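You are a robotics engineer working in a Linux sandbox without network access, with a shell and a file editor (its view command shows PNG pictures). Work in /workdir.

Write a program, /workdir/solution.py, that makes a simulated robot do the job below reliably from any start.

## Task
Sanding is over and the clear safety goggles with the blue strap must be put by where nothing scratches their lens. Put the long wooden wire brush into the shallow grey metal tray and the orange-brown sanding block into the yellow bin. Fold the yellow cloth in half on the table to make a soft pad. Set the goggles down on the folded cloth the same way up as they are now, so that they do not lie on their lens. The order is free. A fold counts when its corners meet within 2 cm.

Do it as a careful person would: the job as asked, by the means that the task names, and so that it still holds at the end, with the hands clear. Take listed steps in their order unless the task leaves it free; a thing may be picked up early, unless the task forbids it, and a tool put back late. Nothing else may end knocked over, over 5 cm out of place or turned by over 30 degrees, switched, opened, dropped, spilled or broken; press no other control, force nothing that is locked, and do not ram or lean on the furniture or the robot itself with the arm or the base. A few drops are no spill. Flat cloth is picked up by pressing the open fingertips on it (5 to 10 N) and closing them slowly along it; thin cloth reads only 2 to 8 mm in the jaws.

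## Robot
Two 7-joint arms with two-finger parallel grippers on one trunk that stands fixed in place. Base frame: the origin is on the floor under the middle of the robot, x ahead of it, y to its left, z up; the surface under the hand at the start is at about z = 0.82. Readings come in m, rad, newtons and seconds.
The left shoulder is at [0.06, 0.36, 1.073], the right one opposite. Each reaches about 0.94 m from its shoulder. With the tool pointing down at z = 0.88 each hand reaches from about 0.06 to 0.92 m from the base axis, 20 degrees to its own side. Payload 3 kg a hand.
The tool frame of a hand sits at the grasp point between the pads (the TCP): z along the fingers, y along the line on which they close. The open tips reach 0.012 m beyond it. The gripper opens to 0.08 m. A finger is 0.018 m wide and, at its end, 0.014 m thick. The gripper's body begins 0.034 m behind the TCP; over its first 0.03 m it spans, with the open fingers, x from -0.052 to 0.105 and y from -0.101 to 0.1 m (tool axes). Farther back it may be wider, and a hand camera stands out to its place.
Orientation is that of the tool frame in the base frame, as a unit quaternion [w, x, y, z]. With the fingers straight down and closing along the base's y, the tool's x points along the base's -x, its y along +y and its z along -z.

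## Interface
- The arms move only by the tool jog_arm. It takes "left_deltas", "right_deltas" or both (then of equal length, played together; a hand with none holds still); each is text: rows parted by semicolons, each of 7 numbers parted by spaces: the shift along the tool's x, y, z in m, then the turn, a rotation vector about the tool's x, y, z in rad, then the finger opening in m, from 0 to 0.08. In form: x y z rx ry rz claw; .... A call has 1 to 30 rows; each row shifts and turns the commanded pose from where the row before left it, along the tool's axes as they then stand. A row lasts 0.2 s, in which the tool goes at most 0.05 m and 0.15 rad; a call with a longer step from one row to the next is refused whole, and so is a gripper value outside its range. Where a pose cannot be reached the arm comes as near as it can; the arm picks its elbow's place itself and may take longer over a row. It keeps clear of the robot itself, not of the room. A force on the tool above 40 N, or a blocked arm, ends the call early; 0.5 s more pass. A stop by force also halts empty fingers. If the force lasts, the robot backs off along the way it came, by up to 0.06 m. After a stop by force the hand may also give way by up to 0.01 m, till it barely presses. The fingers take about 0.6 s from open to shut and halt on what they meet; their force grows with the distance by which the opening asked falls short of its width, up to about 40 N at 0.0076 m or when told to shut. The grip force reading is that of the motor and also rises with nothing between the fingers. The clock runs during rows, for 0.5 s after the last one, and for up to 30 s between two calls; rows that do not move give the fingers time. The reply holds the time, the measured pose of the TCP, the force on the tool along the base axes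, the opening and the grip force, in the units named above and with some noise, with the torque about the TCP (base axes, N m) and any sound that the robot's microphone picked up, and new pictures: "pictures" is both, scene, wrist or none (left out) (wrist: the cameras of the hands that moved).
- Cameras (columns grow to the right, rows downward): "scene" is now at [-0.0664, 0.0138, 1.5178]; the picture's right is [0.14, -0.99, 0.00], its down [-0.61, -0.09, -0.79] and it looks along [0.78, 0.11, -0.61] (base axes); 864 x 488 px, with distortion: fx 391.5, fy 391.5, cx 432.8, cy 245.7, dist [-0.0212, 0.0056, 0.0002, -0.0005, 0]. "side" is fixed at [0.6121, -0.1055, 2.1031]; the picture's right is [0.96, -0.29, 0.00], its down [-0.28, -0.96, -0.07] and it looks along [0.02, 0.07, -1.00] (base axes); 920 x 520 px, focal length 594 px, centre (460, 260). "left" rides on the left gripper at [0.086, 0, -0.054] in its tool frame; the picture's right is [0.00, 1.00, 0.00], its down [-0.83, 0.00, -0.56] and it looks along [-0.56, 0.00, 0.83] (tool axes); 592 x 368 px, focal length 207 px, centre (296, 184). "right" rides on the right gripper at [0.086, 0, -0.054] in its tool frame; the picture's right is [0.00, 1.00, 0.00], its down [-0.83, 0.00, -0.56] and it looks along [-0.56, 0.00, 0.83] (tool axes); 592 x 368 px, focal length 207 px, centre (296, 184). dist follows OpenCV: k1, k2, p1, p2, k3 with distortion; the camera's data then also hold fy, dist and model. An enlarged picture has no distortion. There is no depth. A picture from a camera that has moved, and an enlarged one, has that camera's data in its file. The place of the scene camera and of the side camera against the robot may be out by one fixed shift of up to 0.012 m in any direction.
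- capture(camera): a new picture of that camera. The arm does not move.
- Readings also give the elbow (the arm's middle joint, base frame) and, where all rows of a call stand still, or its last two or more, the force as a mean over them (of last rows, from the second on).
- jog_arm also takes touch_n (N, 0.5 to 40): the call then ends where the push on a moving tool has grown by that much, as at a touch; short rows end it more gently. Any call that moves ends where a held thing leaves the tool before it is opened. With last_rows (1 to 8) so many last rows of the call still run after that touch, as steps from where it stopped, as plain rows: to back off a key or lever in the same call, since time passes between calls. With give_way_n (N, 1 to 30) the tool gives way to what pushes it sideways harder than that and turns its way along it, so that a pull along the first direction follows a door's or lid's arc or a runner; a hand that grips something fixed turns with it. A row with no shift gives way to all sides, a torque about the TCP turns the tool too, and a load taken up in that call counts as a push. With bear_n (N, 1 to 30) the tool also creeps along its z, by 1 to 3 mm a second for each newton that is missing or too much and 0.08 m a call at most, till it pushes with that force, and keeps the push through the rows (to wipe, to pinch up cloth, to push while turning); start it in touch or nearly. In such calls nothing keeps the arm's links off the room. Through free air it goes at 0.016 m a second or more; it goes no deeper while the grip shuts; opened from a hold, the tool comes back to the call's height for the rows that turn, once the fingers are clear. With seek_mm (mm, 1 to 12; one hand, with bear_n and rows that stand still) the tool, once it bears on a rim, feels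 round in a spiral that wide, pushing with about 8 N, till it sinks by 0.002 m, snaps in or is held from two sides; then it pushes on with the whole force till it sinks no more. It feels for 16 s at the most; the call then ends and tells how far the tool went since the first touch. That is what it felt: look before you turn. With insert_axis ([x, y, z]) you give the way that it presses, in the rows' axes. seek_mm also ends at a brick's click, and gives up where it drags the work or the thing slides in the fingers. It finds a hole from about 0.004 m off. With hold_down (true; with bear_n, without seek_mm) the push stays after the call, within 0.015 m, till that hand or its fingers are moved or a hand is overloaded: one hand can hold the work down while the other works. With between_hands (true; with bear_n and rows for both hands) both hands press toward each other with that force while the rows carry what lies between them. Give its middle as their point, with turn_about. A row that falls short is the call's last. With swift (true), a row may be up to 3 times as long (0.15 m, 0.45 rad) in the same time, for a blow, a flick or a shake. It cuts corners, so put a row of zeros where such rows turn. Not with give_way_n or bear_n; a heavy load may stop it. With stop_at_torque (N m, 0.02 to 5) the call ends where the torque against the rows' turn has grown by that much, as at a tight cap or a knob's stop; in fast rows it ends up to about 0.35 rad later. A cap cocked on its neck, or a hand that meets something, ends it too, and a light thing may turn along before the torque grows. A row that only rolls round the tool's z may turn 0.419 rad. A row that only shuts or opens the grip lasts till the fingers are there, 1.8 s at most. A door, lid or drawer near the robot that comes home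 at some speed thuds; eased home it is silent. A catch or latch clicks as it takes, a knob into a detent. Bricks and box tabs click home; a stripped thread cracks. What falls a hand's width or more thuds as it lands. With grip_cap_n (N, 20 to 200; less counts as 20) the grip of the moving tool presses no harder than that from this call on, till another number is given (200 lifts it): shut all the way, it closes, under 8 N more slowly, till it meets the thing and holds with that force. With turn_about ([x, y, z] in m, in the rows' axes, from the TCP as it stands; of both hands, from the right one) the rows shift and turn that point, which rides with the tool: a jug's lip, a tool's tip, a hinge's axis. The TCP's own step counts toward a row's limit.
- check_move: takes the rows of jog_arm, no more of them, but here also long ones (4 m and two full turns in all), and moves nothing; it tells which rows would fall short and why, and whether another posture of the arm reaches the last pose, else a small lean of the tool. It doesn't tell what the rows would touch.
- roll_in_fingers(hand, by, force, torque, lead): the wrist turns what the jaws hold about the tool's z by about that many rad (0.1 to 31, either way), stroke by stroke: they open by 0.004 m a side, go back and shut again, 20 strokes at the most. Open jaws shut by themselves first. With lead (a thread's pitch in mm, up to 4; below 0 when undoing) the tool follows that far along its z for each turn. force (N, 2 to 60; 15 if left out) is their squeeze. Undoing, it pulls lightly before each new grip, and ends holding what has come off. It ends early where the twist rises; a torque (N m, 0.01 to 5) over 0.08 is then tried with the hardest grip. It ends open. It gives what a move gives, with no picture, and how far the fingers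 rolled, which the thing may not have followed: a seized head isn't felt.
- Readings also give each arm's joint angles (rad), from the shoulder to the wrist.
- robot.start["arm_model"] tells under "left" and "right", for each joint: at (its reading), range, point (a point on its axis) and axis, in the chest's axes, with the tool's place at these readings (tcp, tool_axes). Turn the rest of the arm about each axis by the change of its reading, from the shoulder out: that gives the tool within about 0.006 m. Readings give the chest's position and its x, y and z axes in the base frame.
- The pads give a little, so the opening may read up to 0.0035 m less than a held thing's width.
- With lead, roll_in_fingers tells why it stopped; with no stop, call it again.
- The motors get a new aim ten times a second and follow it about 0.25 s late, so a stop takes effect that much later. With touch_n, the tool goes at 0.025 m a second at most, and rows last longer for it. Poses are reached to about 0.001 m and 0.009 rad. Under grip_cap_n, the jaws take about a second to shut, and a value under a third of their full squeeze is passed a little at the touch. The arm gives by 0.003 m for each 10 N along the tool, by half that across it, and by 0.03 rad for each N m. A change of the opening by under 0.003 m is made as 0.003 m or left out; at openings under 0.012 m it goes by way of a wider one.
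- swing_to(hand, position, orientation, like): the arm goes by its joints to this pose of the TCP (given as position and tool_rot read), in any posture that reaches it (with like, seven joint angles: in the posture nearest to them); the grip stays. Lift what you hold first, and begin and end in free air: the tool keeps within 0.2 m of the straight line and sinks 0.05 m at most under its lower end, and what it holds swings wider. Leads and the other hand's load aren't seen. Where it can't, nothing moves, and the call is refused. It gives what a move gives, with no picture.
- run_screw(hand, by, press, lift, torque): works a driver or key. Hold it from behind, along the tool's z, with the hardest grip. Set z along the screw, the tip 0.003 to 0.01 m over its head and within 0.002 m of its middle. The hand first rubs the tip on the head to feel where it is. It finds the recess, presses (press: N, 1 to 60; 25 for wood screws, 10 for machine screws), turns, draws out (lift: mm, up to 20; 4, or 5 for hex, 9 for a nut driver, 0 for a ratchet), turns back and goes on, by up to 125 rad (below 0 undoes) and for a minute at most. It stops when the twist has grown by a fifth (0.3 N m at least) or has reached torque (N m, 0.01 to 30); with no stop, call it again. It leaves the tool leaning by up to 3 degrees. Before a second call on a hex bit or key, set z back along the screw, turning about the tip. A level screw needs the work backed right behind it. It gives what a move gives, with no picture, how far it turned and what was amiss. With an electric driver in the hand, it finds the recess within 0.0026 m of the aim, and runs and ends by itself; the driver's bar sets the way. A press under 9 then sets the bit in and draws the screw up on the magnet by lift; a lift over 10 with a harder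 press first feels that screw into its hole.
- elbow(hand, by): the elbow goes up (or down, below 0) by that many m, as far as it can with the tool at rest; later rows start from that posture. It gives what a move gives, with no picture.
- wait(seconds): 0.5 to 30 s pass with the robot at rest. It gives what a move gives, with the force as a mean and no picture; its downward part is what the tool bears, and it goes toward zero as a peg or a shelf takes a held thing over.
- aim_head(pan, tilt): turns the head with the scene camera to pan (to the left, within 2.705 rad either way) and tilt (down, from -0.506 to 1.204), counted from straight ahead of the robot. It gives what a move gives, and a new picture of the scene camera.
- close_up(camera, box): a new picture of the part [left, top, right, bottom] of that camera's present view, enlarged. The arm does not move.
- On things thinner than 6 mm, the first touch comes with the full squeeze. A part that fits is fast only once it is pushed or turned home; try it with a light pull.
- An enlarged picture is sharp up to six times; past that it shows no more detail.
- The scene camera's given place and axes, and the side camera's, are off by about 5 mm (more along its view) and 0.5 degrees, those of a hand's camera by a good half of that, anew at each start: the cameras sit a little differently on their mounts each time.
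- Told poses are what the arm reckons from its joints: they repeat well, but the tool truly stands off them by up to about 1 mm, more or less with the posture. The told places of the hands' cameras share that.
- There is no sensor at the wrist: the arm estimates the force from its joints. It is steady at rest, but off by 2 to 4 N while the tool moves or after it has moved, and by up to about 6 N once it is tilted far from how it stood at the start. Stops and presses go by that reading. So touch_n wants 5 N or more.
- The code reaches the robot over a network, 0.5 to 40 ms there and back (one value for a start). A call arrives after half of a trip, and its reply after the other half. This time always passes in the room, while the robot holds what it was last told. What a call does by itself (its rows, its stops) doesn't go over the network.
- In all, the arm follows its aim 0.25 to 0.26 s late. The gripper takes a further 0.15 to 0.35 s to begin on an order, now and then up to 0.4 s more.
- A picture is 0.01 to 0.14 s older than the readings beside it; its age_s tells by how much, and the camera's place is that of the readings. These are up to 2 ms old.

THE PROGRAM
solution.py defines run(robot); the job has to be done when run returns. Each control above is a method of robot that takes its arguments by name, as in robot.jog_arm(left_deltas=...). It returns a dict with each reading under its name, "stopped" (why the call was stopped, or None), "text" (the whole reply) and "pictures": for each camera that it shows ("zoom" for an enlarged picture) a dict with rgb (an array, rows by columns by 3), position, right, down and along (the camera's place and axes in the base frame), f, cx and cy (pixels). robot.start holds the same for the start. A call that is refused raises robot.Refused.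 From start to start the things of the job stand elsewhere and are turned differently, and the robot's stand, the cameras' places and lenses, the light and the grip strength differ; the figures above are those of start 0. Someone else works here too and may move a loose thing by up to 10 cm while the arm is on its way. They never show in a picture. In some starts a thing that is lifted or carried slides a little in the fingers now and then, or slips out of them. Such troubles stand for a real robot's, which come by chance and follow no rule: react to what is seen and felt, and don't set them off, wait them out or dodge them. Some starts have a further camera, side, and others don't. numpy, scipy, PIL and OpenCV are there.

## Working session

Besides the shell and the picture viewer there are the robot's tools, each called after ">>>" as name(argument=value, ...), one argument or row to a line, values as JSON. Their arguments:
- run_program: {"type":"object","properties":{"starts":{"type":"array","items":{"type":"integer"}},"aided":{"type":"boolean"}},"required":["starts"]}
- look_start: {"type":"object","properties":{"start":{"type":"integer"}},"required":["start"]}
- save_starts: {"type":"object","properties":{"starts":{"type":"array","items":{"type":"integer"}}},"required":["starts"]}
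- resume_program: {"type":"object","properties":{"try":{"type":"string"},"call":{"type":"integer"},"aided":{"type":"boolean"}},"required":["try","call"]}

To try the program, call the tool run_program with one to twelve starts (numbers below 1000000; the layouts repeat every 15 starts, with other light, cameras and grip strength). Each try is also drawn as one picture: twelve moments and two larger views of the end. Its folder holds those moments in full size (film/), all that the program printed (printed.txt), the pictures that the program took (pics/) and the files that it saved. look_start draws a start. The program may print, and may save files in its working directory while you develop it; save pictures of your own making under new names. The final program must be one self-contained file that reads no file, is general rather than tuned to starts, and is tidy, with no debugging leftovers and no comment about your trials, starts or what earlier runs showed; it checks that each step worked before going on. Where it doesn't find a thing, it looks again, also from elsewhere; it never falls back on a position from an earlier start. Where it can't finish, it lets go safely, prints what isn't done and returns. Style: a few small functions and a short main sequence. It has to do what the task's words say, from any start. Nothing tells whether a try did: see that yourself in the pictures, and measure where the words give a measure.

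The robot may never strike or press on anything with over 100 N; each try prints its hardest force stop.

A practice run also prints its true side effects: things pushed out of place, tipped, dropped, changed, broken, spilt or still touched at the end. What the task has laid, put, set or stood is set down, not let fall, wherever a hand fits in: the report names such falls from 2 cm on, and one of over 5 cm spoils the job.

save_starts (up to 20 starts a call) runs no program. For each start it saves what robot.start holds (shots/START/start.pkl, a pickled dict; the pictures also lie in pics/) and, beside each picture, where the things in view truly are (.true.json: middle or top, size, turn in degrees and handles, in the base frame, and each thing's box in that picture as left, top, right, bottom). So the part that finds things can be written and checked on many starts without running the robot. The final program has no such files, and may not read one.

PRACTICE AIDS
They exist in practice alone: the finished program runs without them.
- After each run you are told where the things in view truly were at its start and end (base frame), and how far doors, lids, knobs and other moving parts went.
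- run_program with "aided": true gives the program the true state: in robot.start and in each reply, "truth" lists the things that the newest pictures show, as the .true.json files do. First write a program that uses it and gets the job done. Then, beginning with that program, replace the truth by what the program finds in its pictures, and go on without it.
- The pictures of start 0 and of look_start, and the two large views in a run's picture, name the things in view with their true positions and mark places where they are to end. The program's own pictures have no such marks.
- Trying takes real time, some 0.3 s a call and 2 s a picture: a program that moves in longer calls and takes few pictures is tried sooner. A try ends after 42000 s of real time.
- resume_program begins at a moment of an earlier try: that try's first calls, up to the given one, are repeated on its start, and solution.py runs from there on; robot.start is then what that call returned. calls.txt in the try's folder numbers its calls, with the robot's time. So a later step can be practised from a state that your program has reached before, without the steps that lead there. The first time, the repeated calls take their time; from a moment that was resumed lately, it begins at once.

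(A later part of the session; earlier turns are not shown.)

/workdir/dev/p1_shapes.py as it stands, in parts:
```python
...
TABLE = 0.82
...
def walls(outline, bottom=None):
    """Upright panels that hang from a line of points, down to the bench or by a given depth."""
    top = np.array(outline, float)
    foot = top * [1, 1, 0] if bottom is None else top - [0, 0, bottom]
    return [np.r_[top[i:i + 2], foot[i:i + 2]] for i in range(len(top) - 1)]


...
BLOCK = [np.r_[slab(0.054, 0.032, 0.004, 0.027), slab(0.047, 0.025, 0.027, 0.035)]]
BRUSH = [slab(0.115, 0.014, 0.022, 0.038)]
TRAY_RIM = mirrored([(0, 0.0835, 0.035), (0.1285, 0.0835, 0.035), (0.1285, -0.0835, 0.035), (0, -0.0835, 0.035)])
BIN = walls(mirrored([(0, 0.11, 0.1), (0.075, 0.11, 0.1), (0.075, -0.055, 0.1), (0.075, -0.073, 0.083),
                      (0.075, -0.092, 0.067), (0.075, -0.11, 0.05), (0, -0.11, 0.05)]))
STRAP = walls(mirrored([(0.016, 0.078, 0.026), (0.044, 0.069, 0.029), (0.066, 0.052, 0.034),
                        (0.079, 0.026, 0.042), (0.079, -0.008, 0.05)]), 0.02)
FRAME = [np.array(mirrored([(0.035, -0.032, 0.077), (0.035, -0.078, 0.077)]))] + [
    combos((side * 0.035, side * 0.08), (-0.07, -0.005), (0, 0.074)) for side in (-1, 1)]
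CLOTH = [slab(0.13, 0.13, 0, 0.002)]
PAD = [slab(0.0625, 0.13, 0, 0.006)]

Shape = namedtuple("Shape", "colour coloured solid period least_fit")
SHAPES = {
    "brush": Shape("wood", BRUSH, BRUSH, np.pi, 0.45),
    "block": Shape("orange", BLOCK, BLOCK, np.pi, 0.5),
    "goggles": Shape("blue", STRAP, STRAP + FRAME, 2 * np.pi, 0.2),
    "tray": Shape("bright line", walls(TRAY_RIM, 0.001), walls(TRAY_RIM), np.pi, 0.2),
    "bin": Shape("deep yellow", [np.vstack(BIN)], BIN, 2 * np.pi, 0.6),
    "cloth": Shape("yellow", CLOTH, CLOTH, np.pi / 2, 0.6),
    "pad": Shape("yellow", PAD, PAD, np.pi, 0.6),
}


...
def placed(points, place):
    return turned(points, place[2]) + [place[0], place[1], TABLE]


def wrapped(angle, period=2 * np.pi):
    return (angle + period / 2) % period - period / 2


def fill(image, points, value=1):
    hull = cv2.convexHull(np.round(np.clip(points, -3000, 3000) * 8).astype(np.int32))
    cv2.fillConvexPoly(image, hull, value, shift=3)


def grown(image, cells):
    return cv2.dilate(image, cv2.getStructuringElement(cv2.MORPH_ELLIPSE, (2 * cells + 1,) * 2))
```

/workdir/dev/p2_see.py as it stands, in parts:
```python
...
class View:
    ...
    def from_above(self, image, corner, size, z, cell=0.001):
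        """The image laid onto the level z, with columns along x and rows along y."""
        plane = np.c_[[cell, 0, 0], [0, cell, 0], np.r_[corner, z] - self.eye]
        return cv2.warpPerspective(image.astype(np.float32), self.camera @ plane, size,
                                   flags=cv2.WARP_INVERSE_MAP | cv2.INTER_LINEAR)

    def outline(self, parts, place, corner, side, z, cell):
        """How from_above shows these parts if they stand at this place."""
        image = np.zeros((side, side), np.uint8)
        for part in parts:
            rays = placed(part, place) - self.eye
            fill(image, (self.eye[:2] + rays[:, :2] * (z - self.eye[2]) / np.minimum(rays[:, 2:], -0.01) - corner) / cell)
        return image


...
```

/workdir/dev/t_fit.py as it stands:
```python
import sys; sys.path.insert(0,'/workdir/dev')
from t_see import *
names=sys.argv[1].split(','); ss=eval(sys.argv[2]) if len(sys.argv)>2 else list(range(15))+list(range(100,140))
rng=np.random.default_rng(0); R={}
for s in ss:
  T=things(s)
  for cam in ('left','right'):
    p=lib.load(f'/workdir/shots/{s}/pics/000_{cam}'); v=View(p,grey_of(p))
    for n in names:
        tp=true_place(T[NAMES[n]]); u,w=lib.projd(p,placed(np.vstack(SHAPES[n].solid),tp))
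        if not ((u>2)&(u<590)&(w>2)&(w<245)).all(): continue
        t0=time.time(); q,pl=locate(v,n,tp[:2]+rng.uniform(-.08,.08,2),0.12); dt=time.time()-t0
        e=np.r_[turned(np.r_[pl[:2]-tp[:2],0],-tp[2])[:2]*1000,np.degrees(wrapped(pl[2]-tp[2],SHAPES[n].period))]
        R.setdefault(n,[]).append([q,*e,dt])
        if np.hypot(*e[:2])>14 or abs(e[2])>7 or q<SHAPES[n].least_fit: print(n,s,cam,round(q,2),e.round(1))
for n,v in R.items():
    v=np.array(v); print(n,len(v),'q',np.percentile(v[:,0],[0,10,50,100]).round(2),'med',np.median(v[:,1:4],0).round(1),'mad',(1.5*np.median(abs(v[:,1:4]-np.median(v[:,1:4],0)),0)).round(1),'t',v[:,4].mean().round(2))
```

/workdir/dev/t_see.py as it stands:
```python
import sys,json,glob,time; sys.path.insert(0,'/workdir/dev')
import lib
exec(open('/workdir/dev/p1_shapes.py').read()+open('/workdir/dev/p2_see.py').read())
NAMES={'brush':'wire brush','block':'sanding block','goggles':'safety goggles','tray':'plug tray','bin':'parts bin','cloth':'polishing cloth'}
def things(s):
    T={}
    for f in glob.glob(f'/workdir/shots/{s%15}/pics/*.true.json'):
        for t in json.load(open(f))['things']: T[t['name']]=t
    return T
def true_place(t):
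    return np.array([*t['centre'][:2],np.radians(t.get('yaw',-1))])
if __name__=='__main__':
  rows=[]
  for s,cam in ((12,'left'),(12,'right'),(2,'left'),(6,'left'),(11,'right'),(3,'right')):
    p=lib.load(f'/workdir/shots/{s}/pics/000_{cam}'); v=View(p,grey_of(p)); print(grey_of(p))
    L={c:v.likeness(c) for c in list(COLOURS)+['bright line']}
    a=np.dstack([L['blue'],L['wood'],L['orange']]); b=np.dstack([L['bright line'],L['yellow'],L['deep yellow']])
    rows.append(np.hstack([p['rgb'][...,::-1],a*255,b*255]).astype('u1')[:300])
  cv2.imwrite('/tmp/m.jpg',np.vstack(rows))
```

View /tmp/m.jpg

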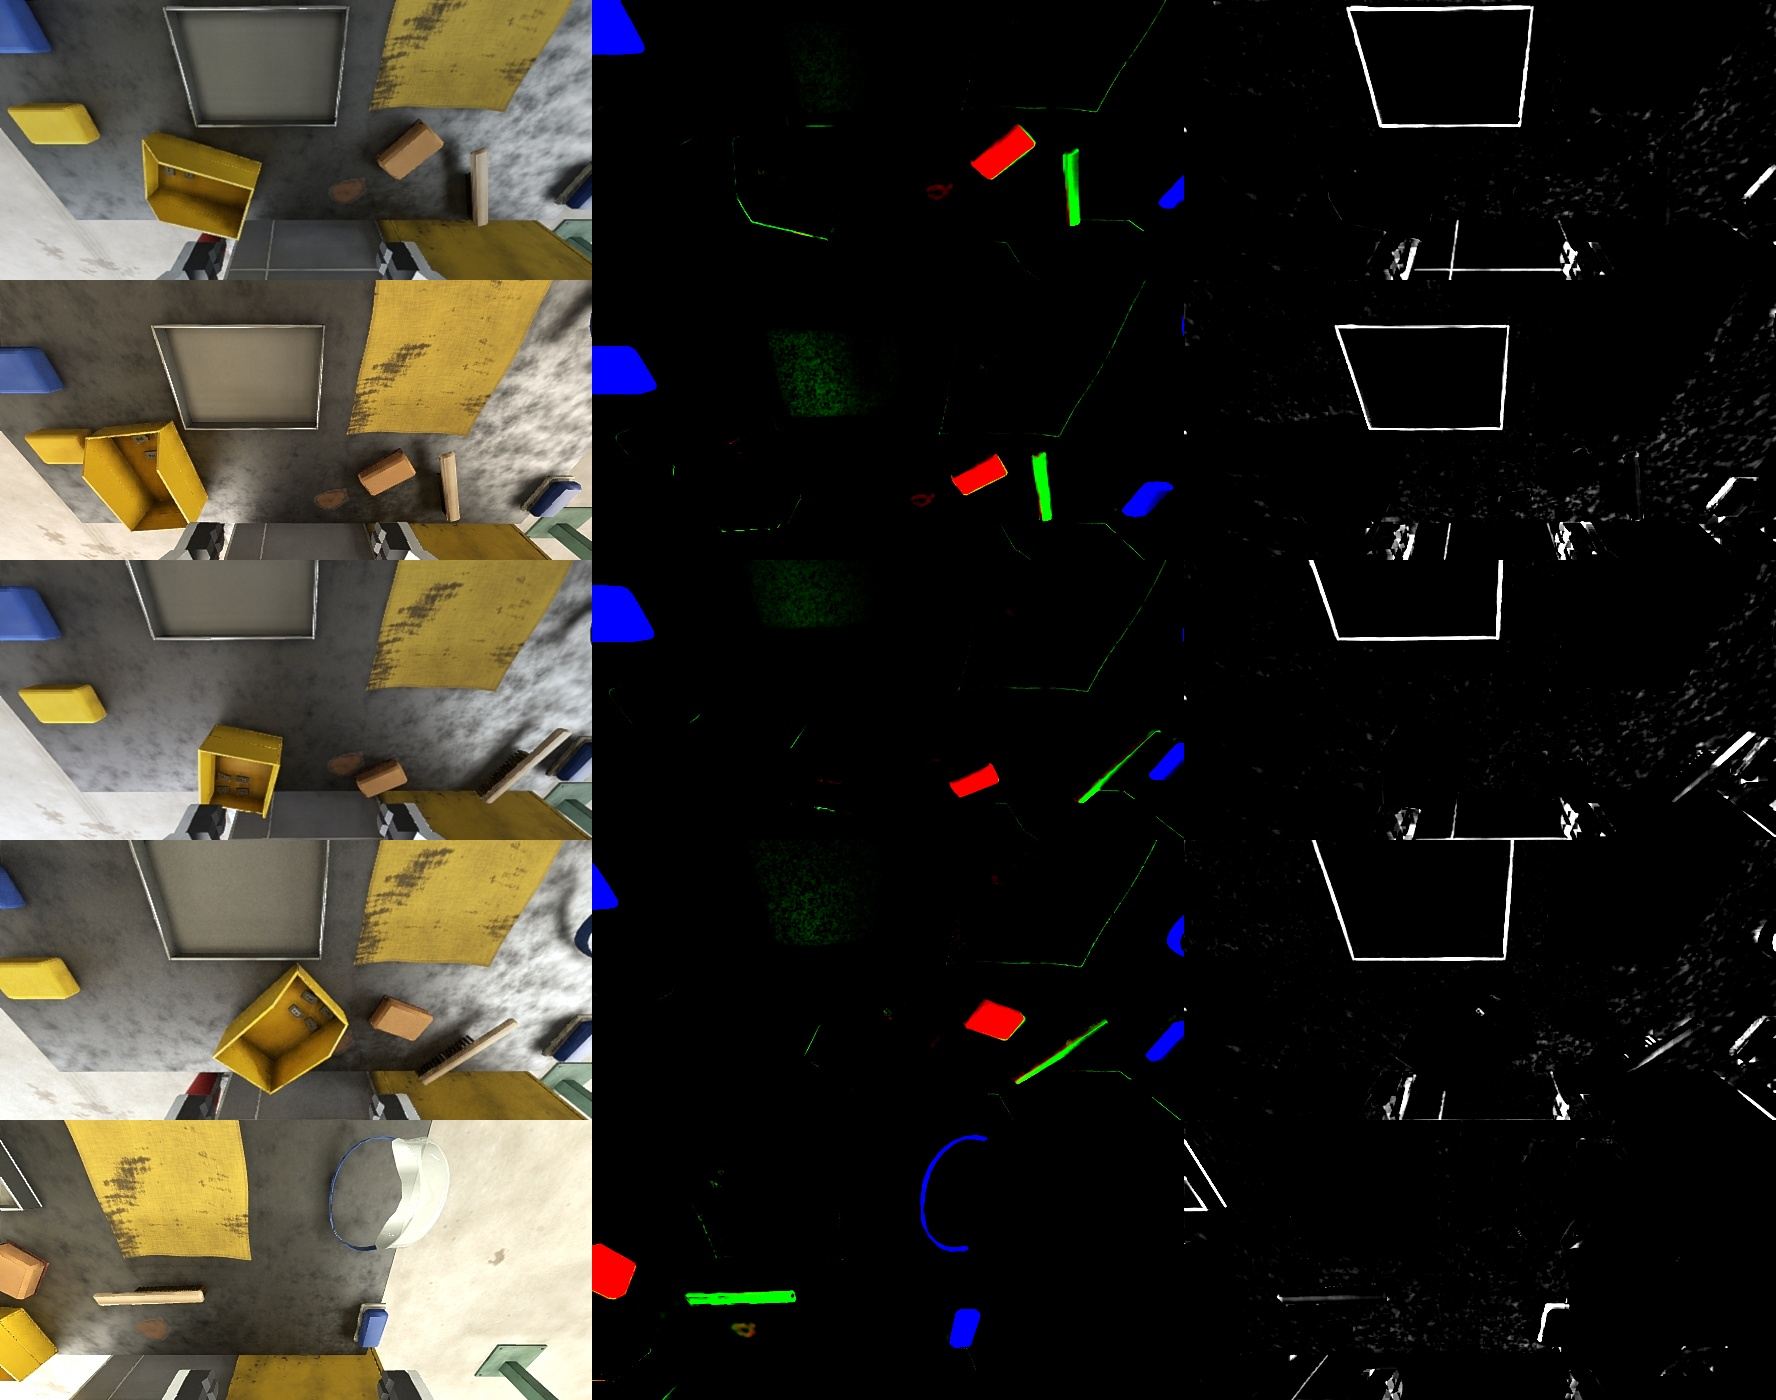

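```bash
cd /workdir && python3 - <<'E'
s=open('dev/p1_shapes.py').read()
s=s.replace('''Shape = namedtuple("Shape", "colour coloured solid period least_fit")
SHAPES = {
    "brush": Shape("wood", BRUSH, BRUSH, np.pi, 0.45),
    "block": Shape("orange", BLOCK, BLOCK, np.pi, 0.5),
    "goggles": Shape("blue", STRAP, STRAP + FRAME, 2 * np.pi, 0.2),
    "tray": Shape("bright line", walls(TRAY_RIM, 0.001), walls(TRAY_RIM), np.pi, 0.2),
    "bin": Shape("deep yellow", [np.vstack(BIN)], BIN, 2 * np.pi, 0.6),
    "cloth": Shape("yellow", CLOTH, CLOTH, np.pi / 2, 0.6),
    "pad": Shape("yellow", PAD, PAD, np.pi, 0.6),
}
''','''# The parts that show the colour, their extra thickness, the parts that are in the hand's way,
# the turn after which the thing looks the same, and the overlap that counts as having seen it.
Shape = namedtuple("Shape", "colour coloured thickness solid period least_fit")
SHAPES = {
    "brush": Shape("wood", BRUSH, 0, BRUSH, np.pi, 0.42),
    "block": Shape("orange", BLOCK, 0, BLOCK, np.pi, 0.5),
    "goggles": Shape("blue", STRAP, 0.0021, STRAP + FRAME, 2 * np.pi, 0.35),
    "tray": Shape("bright line", walls(TRAY_RIM, 0.001), 0.003, walls(TRAY_RIM), np.pi, 0.3),
    "bin": Shape("deep yellow", [np.vstack(BIN)], 0, BIN, 2 * np.pi, 0.7),
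    "cloth": Shape("yellow", CLOTH, 0, CLOTH, np.pi / 2, 0.7),
    "pad": Shape("yellow", PAD, 0, PAD, np.pi, 0.7),
}
''')
open('dev/p1_shapes.py','w').write(s)
s=open('dev/p2_see.py').read()
a=s.index('    def outline(')
s=s[:a]+'''    def outline(self, parts, place, corner, size, z, cell, thickness=0.0):
        """How from_above shows these parts if they stand at this place."""
        image = np.zeros(size[::-1], np.uint8)
        for part in parts:
            rays = placed(part, place) - self.eye
            fill(image, (self.eye[:2] + rays[:, :2] * (z - self.eye[2]) / np.minimum(rays[:, 2:], -0.01) - corner) / cell)
        return grown(image, round(thickness / cell))


def half_span(view, shape, near, z):
    """How far the outline can reach from the thing's middle, as seen from above."""
    rays = np.vstack([placed(np.vstack(shape.coloured), (*near, yaw)) for yaw in np.arange(0, 6.3, 0.4)]) - view.eye
    return min(np.abs(view.eye[:2] + rays[:, :2] * (z - view.eye[2]) / rays[:, 2:] - near).max() + 0.025, 0.35)


def search(view, shape, likeness, near, radius, z, cell=0.004):
    """For each turn, the overlap and place within radius of near where the outline fits best."""
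    half, shift = int(half_span(view, shape, near, z) / cell), int(radius / cell)
    side = 2 * (half + shift) + 1
    colour, clear = (cv2.resize(view.from_above(image, near - (half + shift + 0.375) * cell, (4 * side,) * 2, z, cell / 4),
                                (side, side), interpolation=cv2.INTER_AREA) for image in (likeness, view.clear))
    found = []
    for yaw in np.arange(0, shape.period, np.radians(5)):
        inside = np.float32(view.outline(shape.coloured, (*near, yaw), near - half * cell, (2 * half + 1,) * 2, z, cell, shape.thickness))
        union = cv2.matchTemplate(np.dstack([0.3 + 0.7 * clear, colour]), np.dstack([inside, grown(inside, 3) - inside]), cv2.TM_CCORR)
        _, overlap, _, at = cv2.minMaxLoc(cv2.matchTemplate(colour, inside, cv2.TM_CCORR) / (union + 1))
        found.append((overlap, *(near + (np.array(at) - shift) * cell), yaw))
    return np.array(sorted(found, reverse=True))[:, 1:]


def refine(view, shape, likeness, place, z, cell=0.001):
    """Nudges a place until the outline fits best. Gives the overlap (0 to 1) and the place."""
    half = int(half_span(view, shape, place[:2], z) / cell)
    corner, size = place[:2] - half * cell, (2 * half + 1,) * 2
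    colour, clear = (view.from_above(image, corner, size, z, cell) for image in (likeness, view.clear))
    nearby = np.sum(colour * cv2.dilate(view.outline(shape.coloured, place, corner, size, z, cell), np.ones((25, 25))))
    layers = np.dstack([colour, 0.15 + 0.85 * clear])

    def overlap(at):
        inside = view.outline(shape.coloured, at, corner, size, z, cell, shape.thickness)
        common, area = np.array(cv2.mean(layers, inside)[:2]) * cv2.countNonZero(inside)
        return common / (area + nearby - common + 1)

    best = overlap(place)
    for step in (0.004, 0.002, 0.001):
        for _ in range(12):
            tries = place + step * np.r_[np.eye(3), -np.eye(3)] * [1, 1, 10]
            scores = [overlap(at) for at in tries]
            if max(scores) <= best:
                break
            best, place = max(scores), tries[np.argmax(scores)]
    return best, place


def locate(view, name, near, radius):
    """The overlap and place of the best fit, with the best one that is turned otherwise tried too."""
    shape = SHAPES[name]
    likeness, z = view.likeness(shape.colour), TABLE + np.vstack(shape.coloured)[:, 2].mean()
    near = search(view, shape, likeness, np.array(near[:2], float), radius, z)[0, :2]
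    places = search(view, shape, likeness, near, 0.05, z)
    rivals = places[abs(wrapped(places[:, 2] - places[0, 2], shape.period)) > shape.period / 4]
    return max((refine(view, shape, likeness, place, z) for place in (places[0], rivals[0])), key=lambda fit: fit[0])

'''
open('dev/p2_see.py','w').write(s)
E
(python3 dev/t_fit.py brush,block,tray > /tmp/o1 & python3 dev/t_fit.py goggles,bin,cloth > /tmp/o2; wait); cat /tmp/o1 /tmp/o2
```

```text
brush 2 right 0.34 [25.5 -3.4 -6.2]
block 4 right 0.83 [ 0.8 -7.8 -8. ]
block 12 left 0.89 [ 1.3  5.  -9.7]
brush 107 right 0.31 [3.8 2.3 7.9]
brush 108 right 0.71 [-31.7   3.    6.6]
block 109 right 0.8 [ 4.2 -9.8 -8.2]
brush 116 left 0.93 [23.3  3.1  6.2]
block 124 right 0.83 [-3.9 -9.1 -9.7]
brush 128 right 0.66 [-56.7  -0.1   5. ]
brush 129 right 0.49 [ 1.2 13.6 -7. ]
brush 133 right 0.22 [ 0.7  4.1 10.7]
block 133 right 0.7 [ -1.   10.4 -11.3]
block 135 right 0.86 [ 1.8  7.8 -7.2]
brush 136 right 0.4 [-1.  13.2  7. ]
tray 36 q [0.36 0.41 0.52 0.73] med [0.2 0.8 0. ] mad [2.9 2.5 0.9] t 0.21
block 80 q [0.7  0.81 0.89 1.03] med [ 0.1  0.8 -0.3] mad [4.6 4.3 3.5] t 0.12
brush 51 q [0.22 0.45 0.67 0.93] med [-0.9  0.8  0.3] mad [4.8 3.4 1.7] t 0.19
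goggles 101 right 0.63 [  4.1 -16.7  -1.1]
bin 109 right 0.9 [-11.1  10.    2.1]
goggles 116 right 0.43 [204.3  51.6  32. ]
goggles 47 q [0.43 0.6  0.67 0.77] med [ 1.1  1.4 -1.3] mad [3.4 4.2 1.7] t 0.3
cloth 52 q [0.95 0.97 0.99 1.01] med [-2.7  0.8 -0.5] mad [2.5 2.9 0. ] t 0.17
bin 14 q [0.87 0.89 0.91 0.95] med [-2.5  2.2 -0.3] mad [2.  8.9 1.8] t 0.47
```

```bash
cd /workdir && python3 - <<'E'
s=open('dev/p2_see.py').read()
a=s.index('def refine('); b=s.index('def locate(')
s=s[:a]+'''def refine(view, shape, likeness, place, z, cell=0.001):
    """Nudges a place until the outline covers the most colour. Gives the overlap (0 to 1) and the place."""
    half = int((half_span(view, shape, place[:2], z) + 0.02) / cell)
    corner, size = place[:2] - half * cell, (2 * half + 1,) * 2
    colour, clear = (view.from_above(image, corner, size, z, cell) for image in (likeness, view.clear))
    gain = colour - 0.3 * clear

    def outline(at):
        return view.outline(shape.coloured, at, corner, size, z, cell, shape.thickness)

    def covered(at):
        inside = outline(at)
        return cv2.mean(gain, inside)[0] * cv2.countNonZero(inside)

    best = covered(place)
    for step in (0.004, 0.002, 0.001, 0.0005):
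        for _ in range(12):
            tries = place + step * np.r_[np.eye(3), -np.eye(3)] * [1, 1, 12]
            scores = [covered(at) for at in tries]
            if max(scores) <= best:
                break
            best, place = max(scores), tries[np.argmax(scores)]
    inside = outline(place)
    around = cv2.dilate(inside, np.ones((25, 25))) - inside
    return np.sum(colour * inside) / (np.sum((0.15 + 0.85 * clear) * inside + colour * around) + 1), place


'''+s[b:]
open('dev/p2_see.py','w').write(s)
E
sed -i 's/STRAP + FRAME, 2 \* np.pi, 0.35/STRAP + FRAME, 2 * np.pi, 0.45/' dev/p1_shapes.py
(python3 dev/t_fit.py brush,block,tray > /tmp/o1 & python3 dev/t_fit.py goggles,bin,cloth > /tmp/o2; wait); cat /tmp/o1 /tmp/o2
```

```text
brush 2 right 0.33 [ 2.2 -1.4 10.7]
brush 107 right 0.31 [ 4.3  3.2 10.5]
brush 133 right 0.22 [ 1.1  2.1 11.8]
brush 136 right 0.4 [-1.2 11.8  4.2]
tray 36 q [0.36 0.41 0.53 0.74] med [0.6 0.9 0. ] mad [3.1 2.4 0. ] t 0.21
block 80 q [0.7  0.8  0.88 0.95] med [0.2 0.7 0.1] mad [4.1 4.1 1.3] t 0.11
brush 51 q [0.22 0.45 0.67 0.86] med [-1.   0.8  0.4] mad [3.9 3.4 2.1] t 0.17
goggles 101 right 0.63 [  4.1 -16.7  -1.1]
bin 109 right 0.9 [-11.3  10.4   1.9]
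goggles 116 right 0.42 [207.9  49.3  34.8]
goggles 47 q [0.42 0.61 0.67 0.77] med [ 1.2  1.4 -1.4] mad [3.4 4.9 1.8] t 0.29
cloth 52 q [0.93 0.94 0.95 0.96] med [-2.7  0.7 -0.6] mad [2.4 3.  0.4] t 0.13
bin 14 q [0.87 0.89 0.91 0.95] med [-2.6  2.3 -0.3] mad [2.7 7.9 1.5] t 0.43
```

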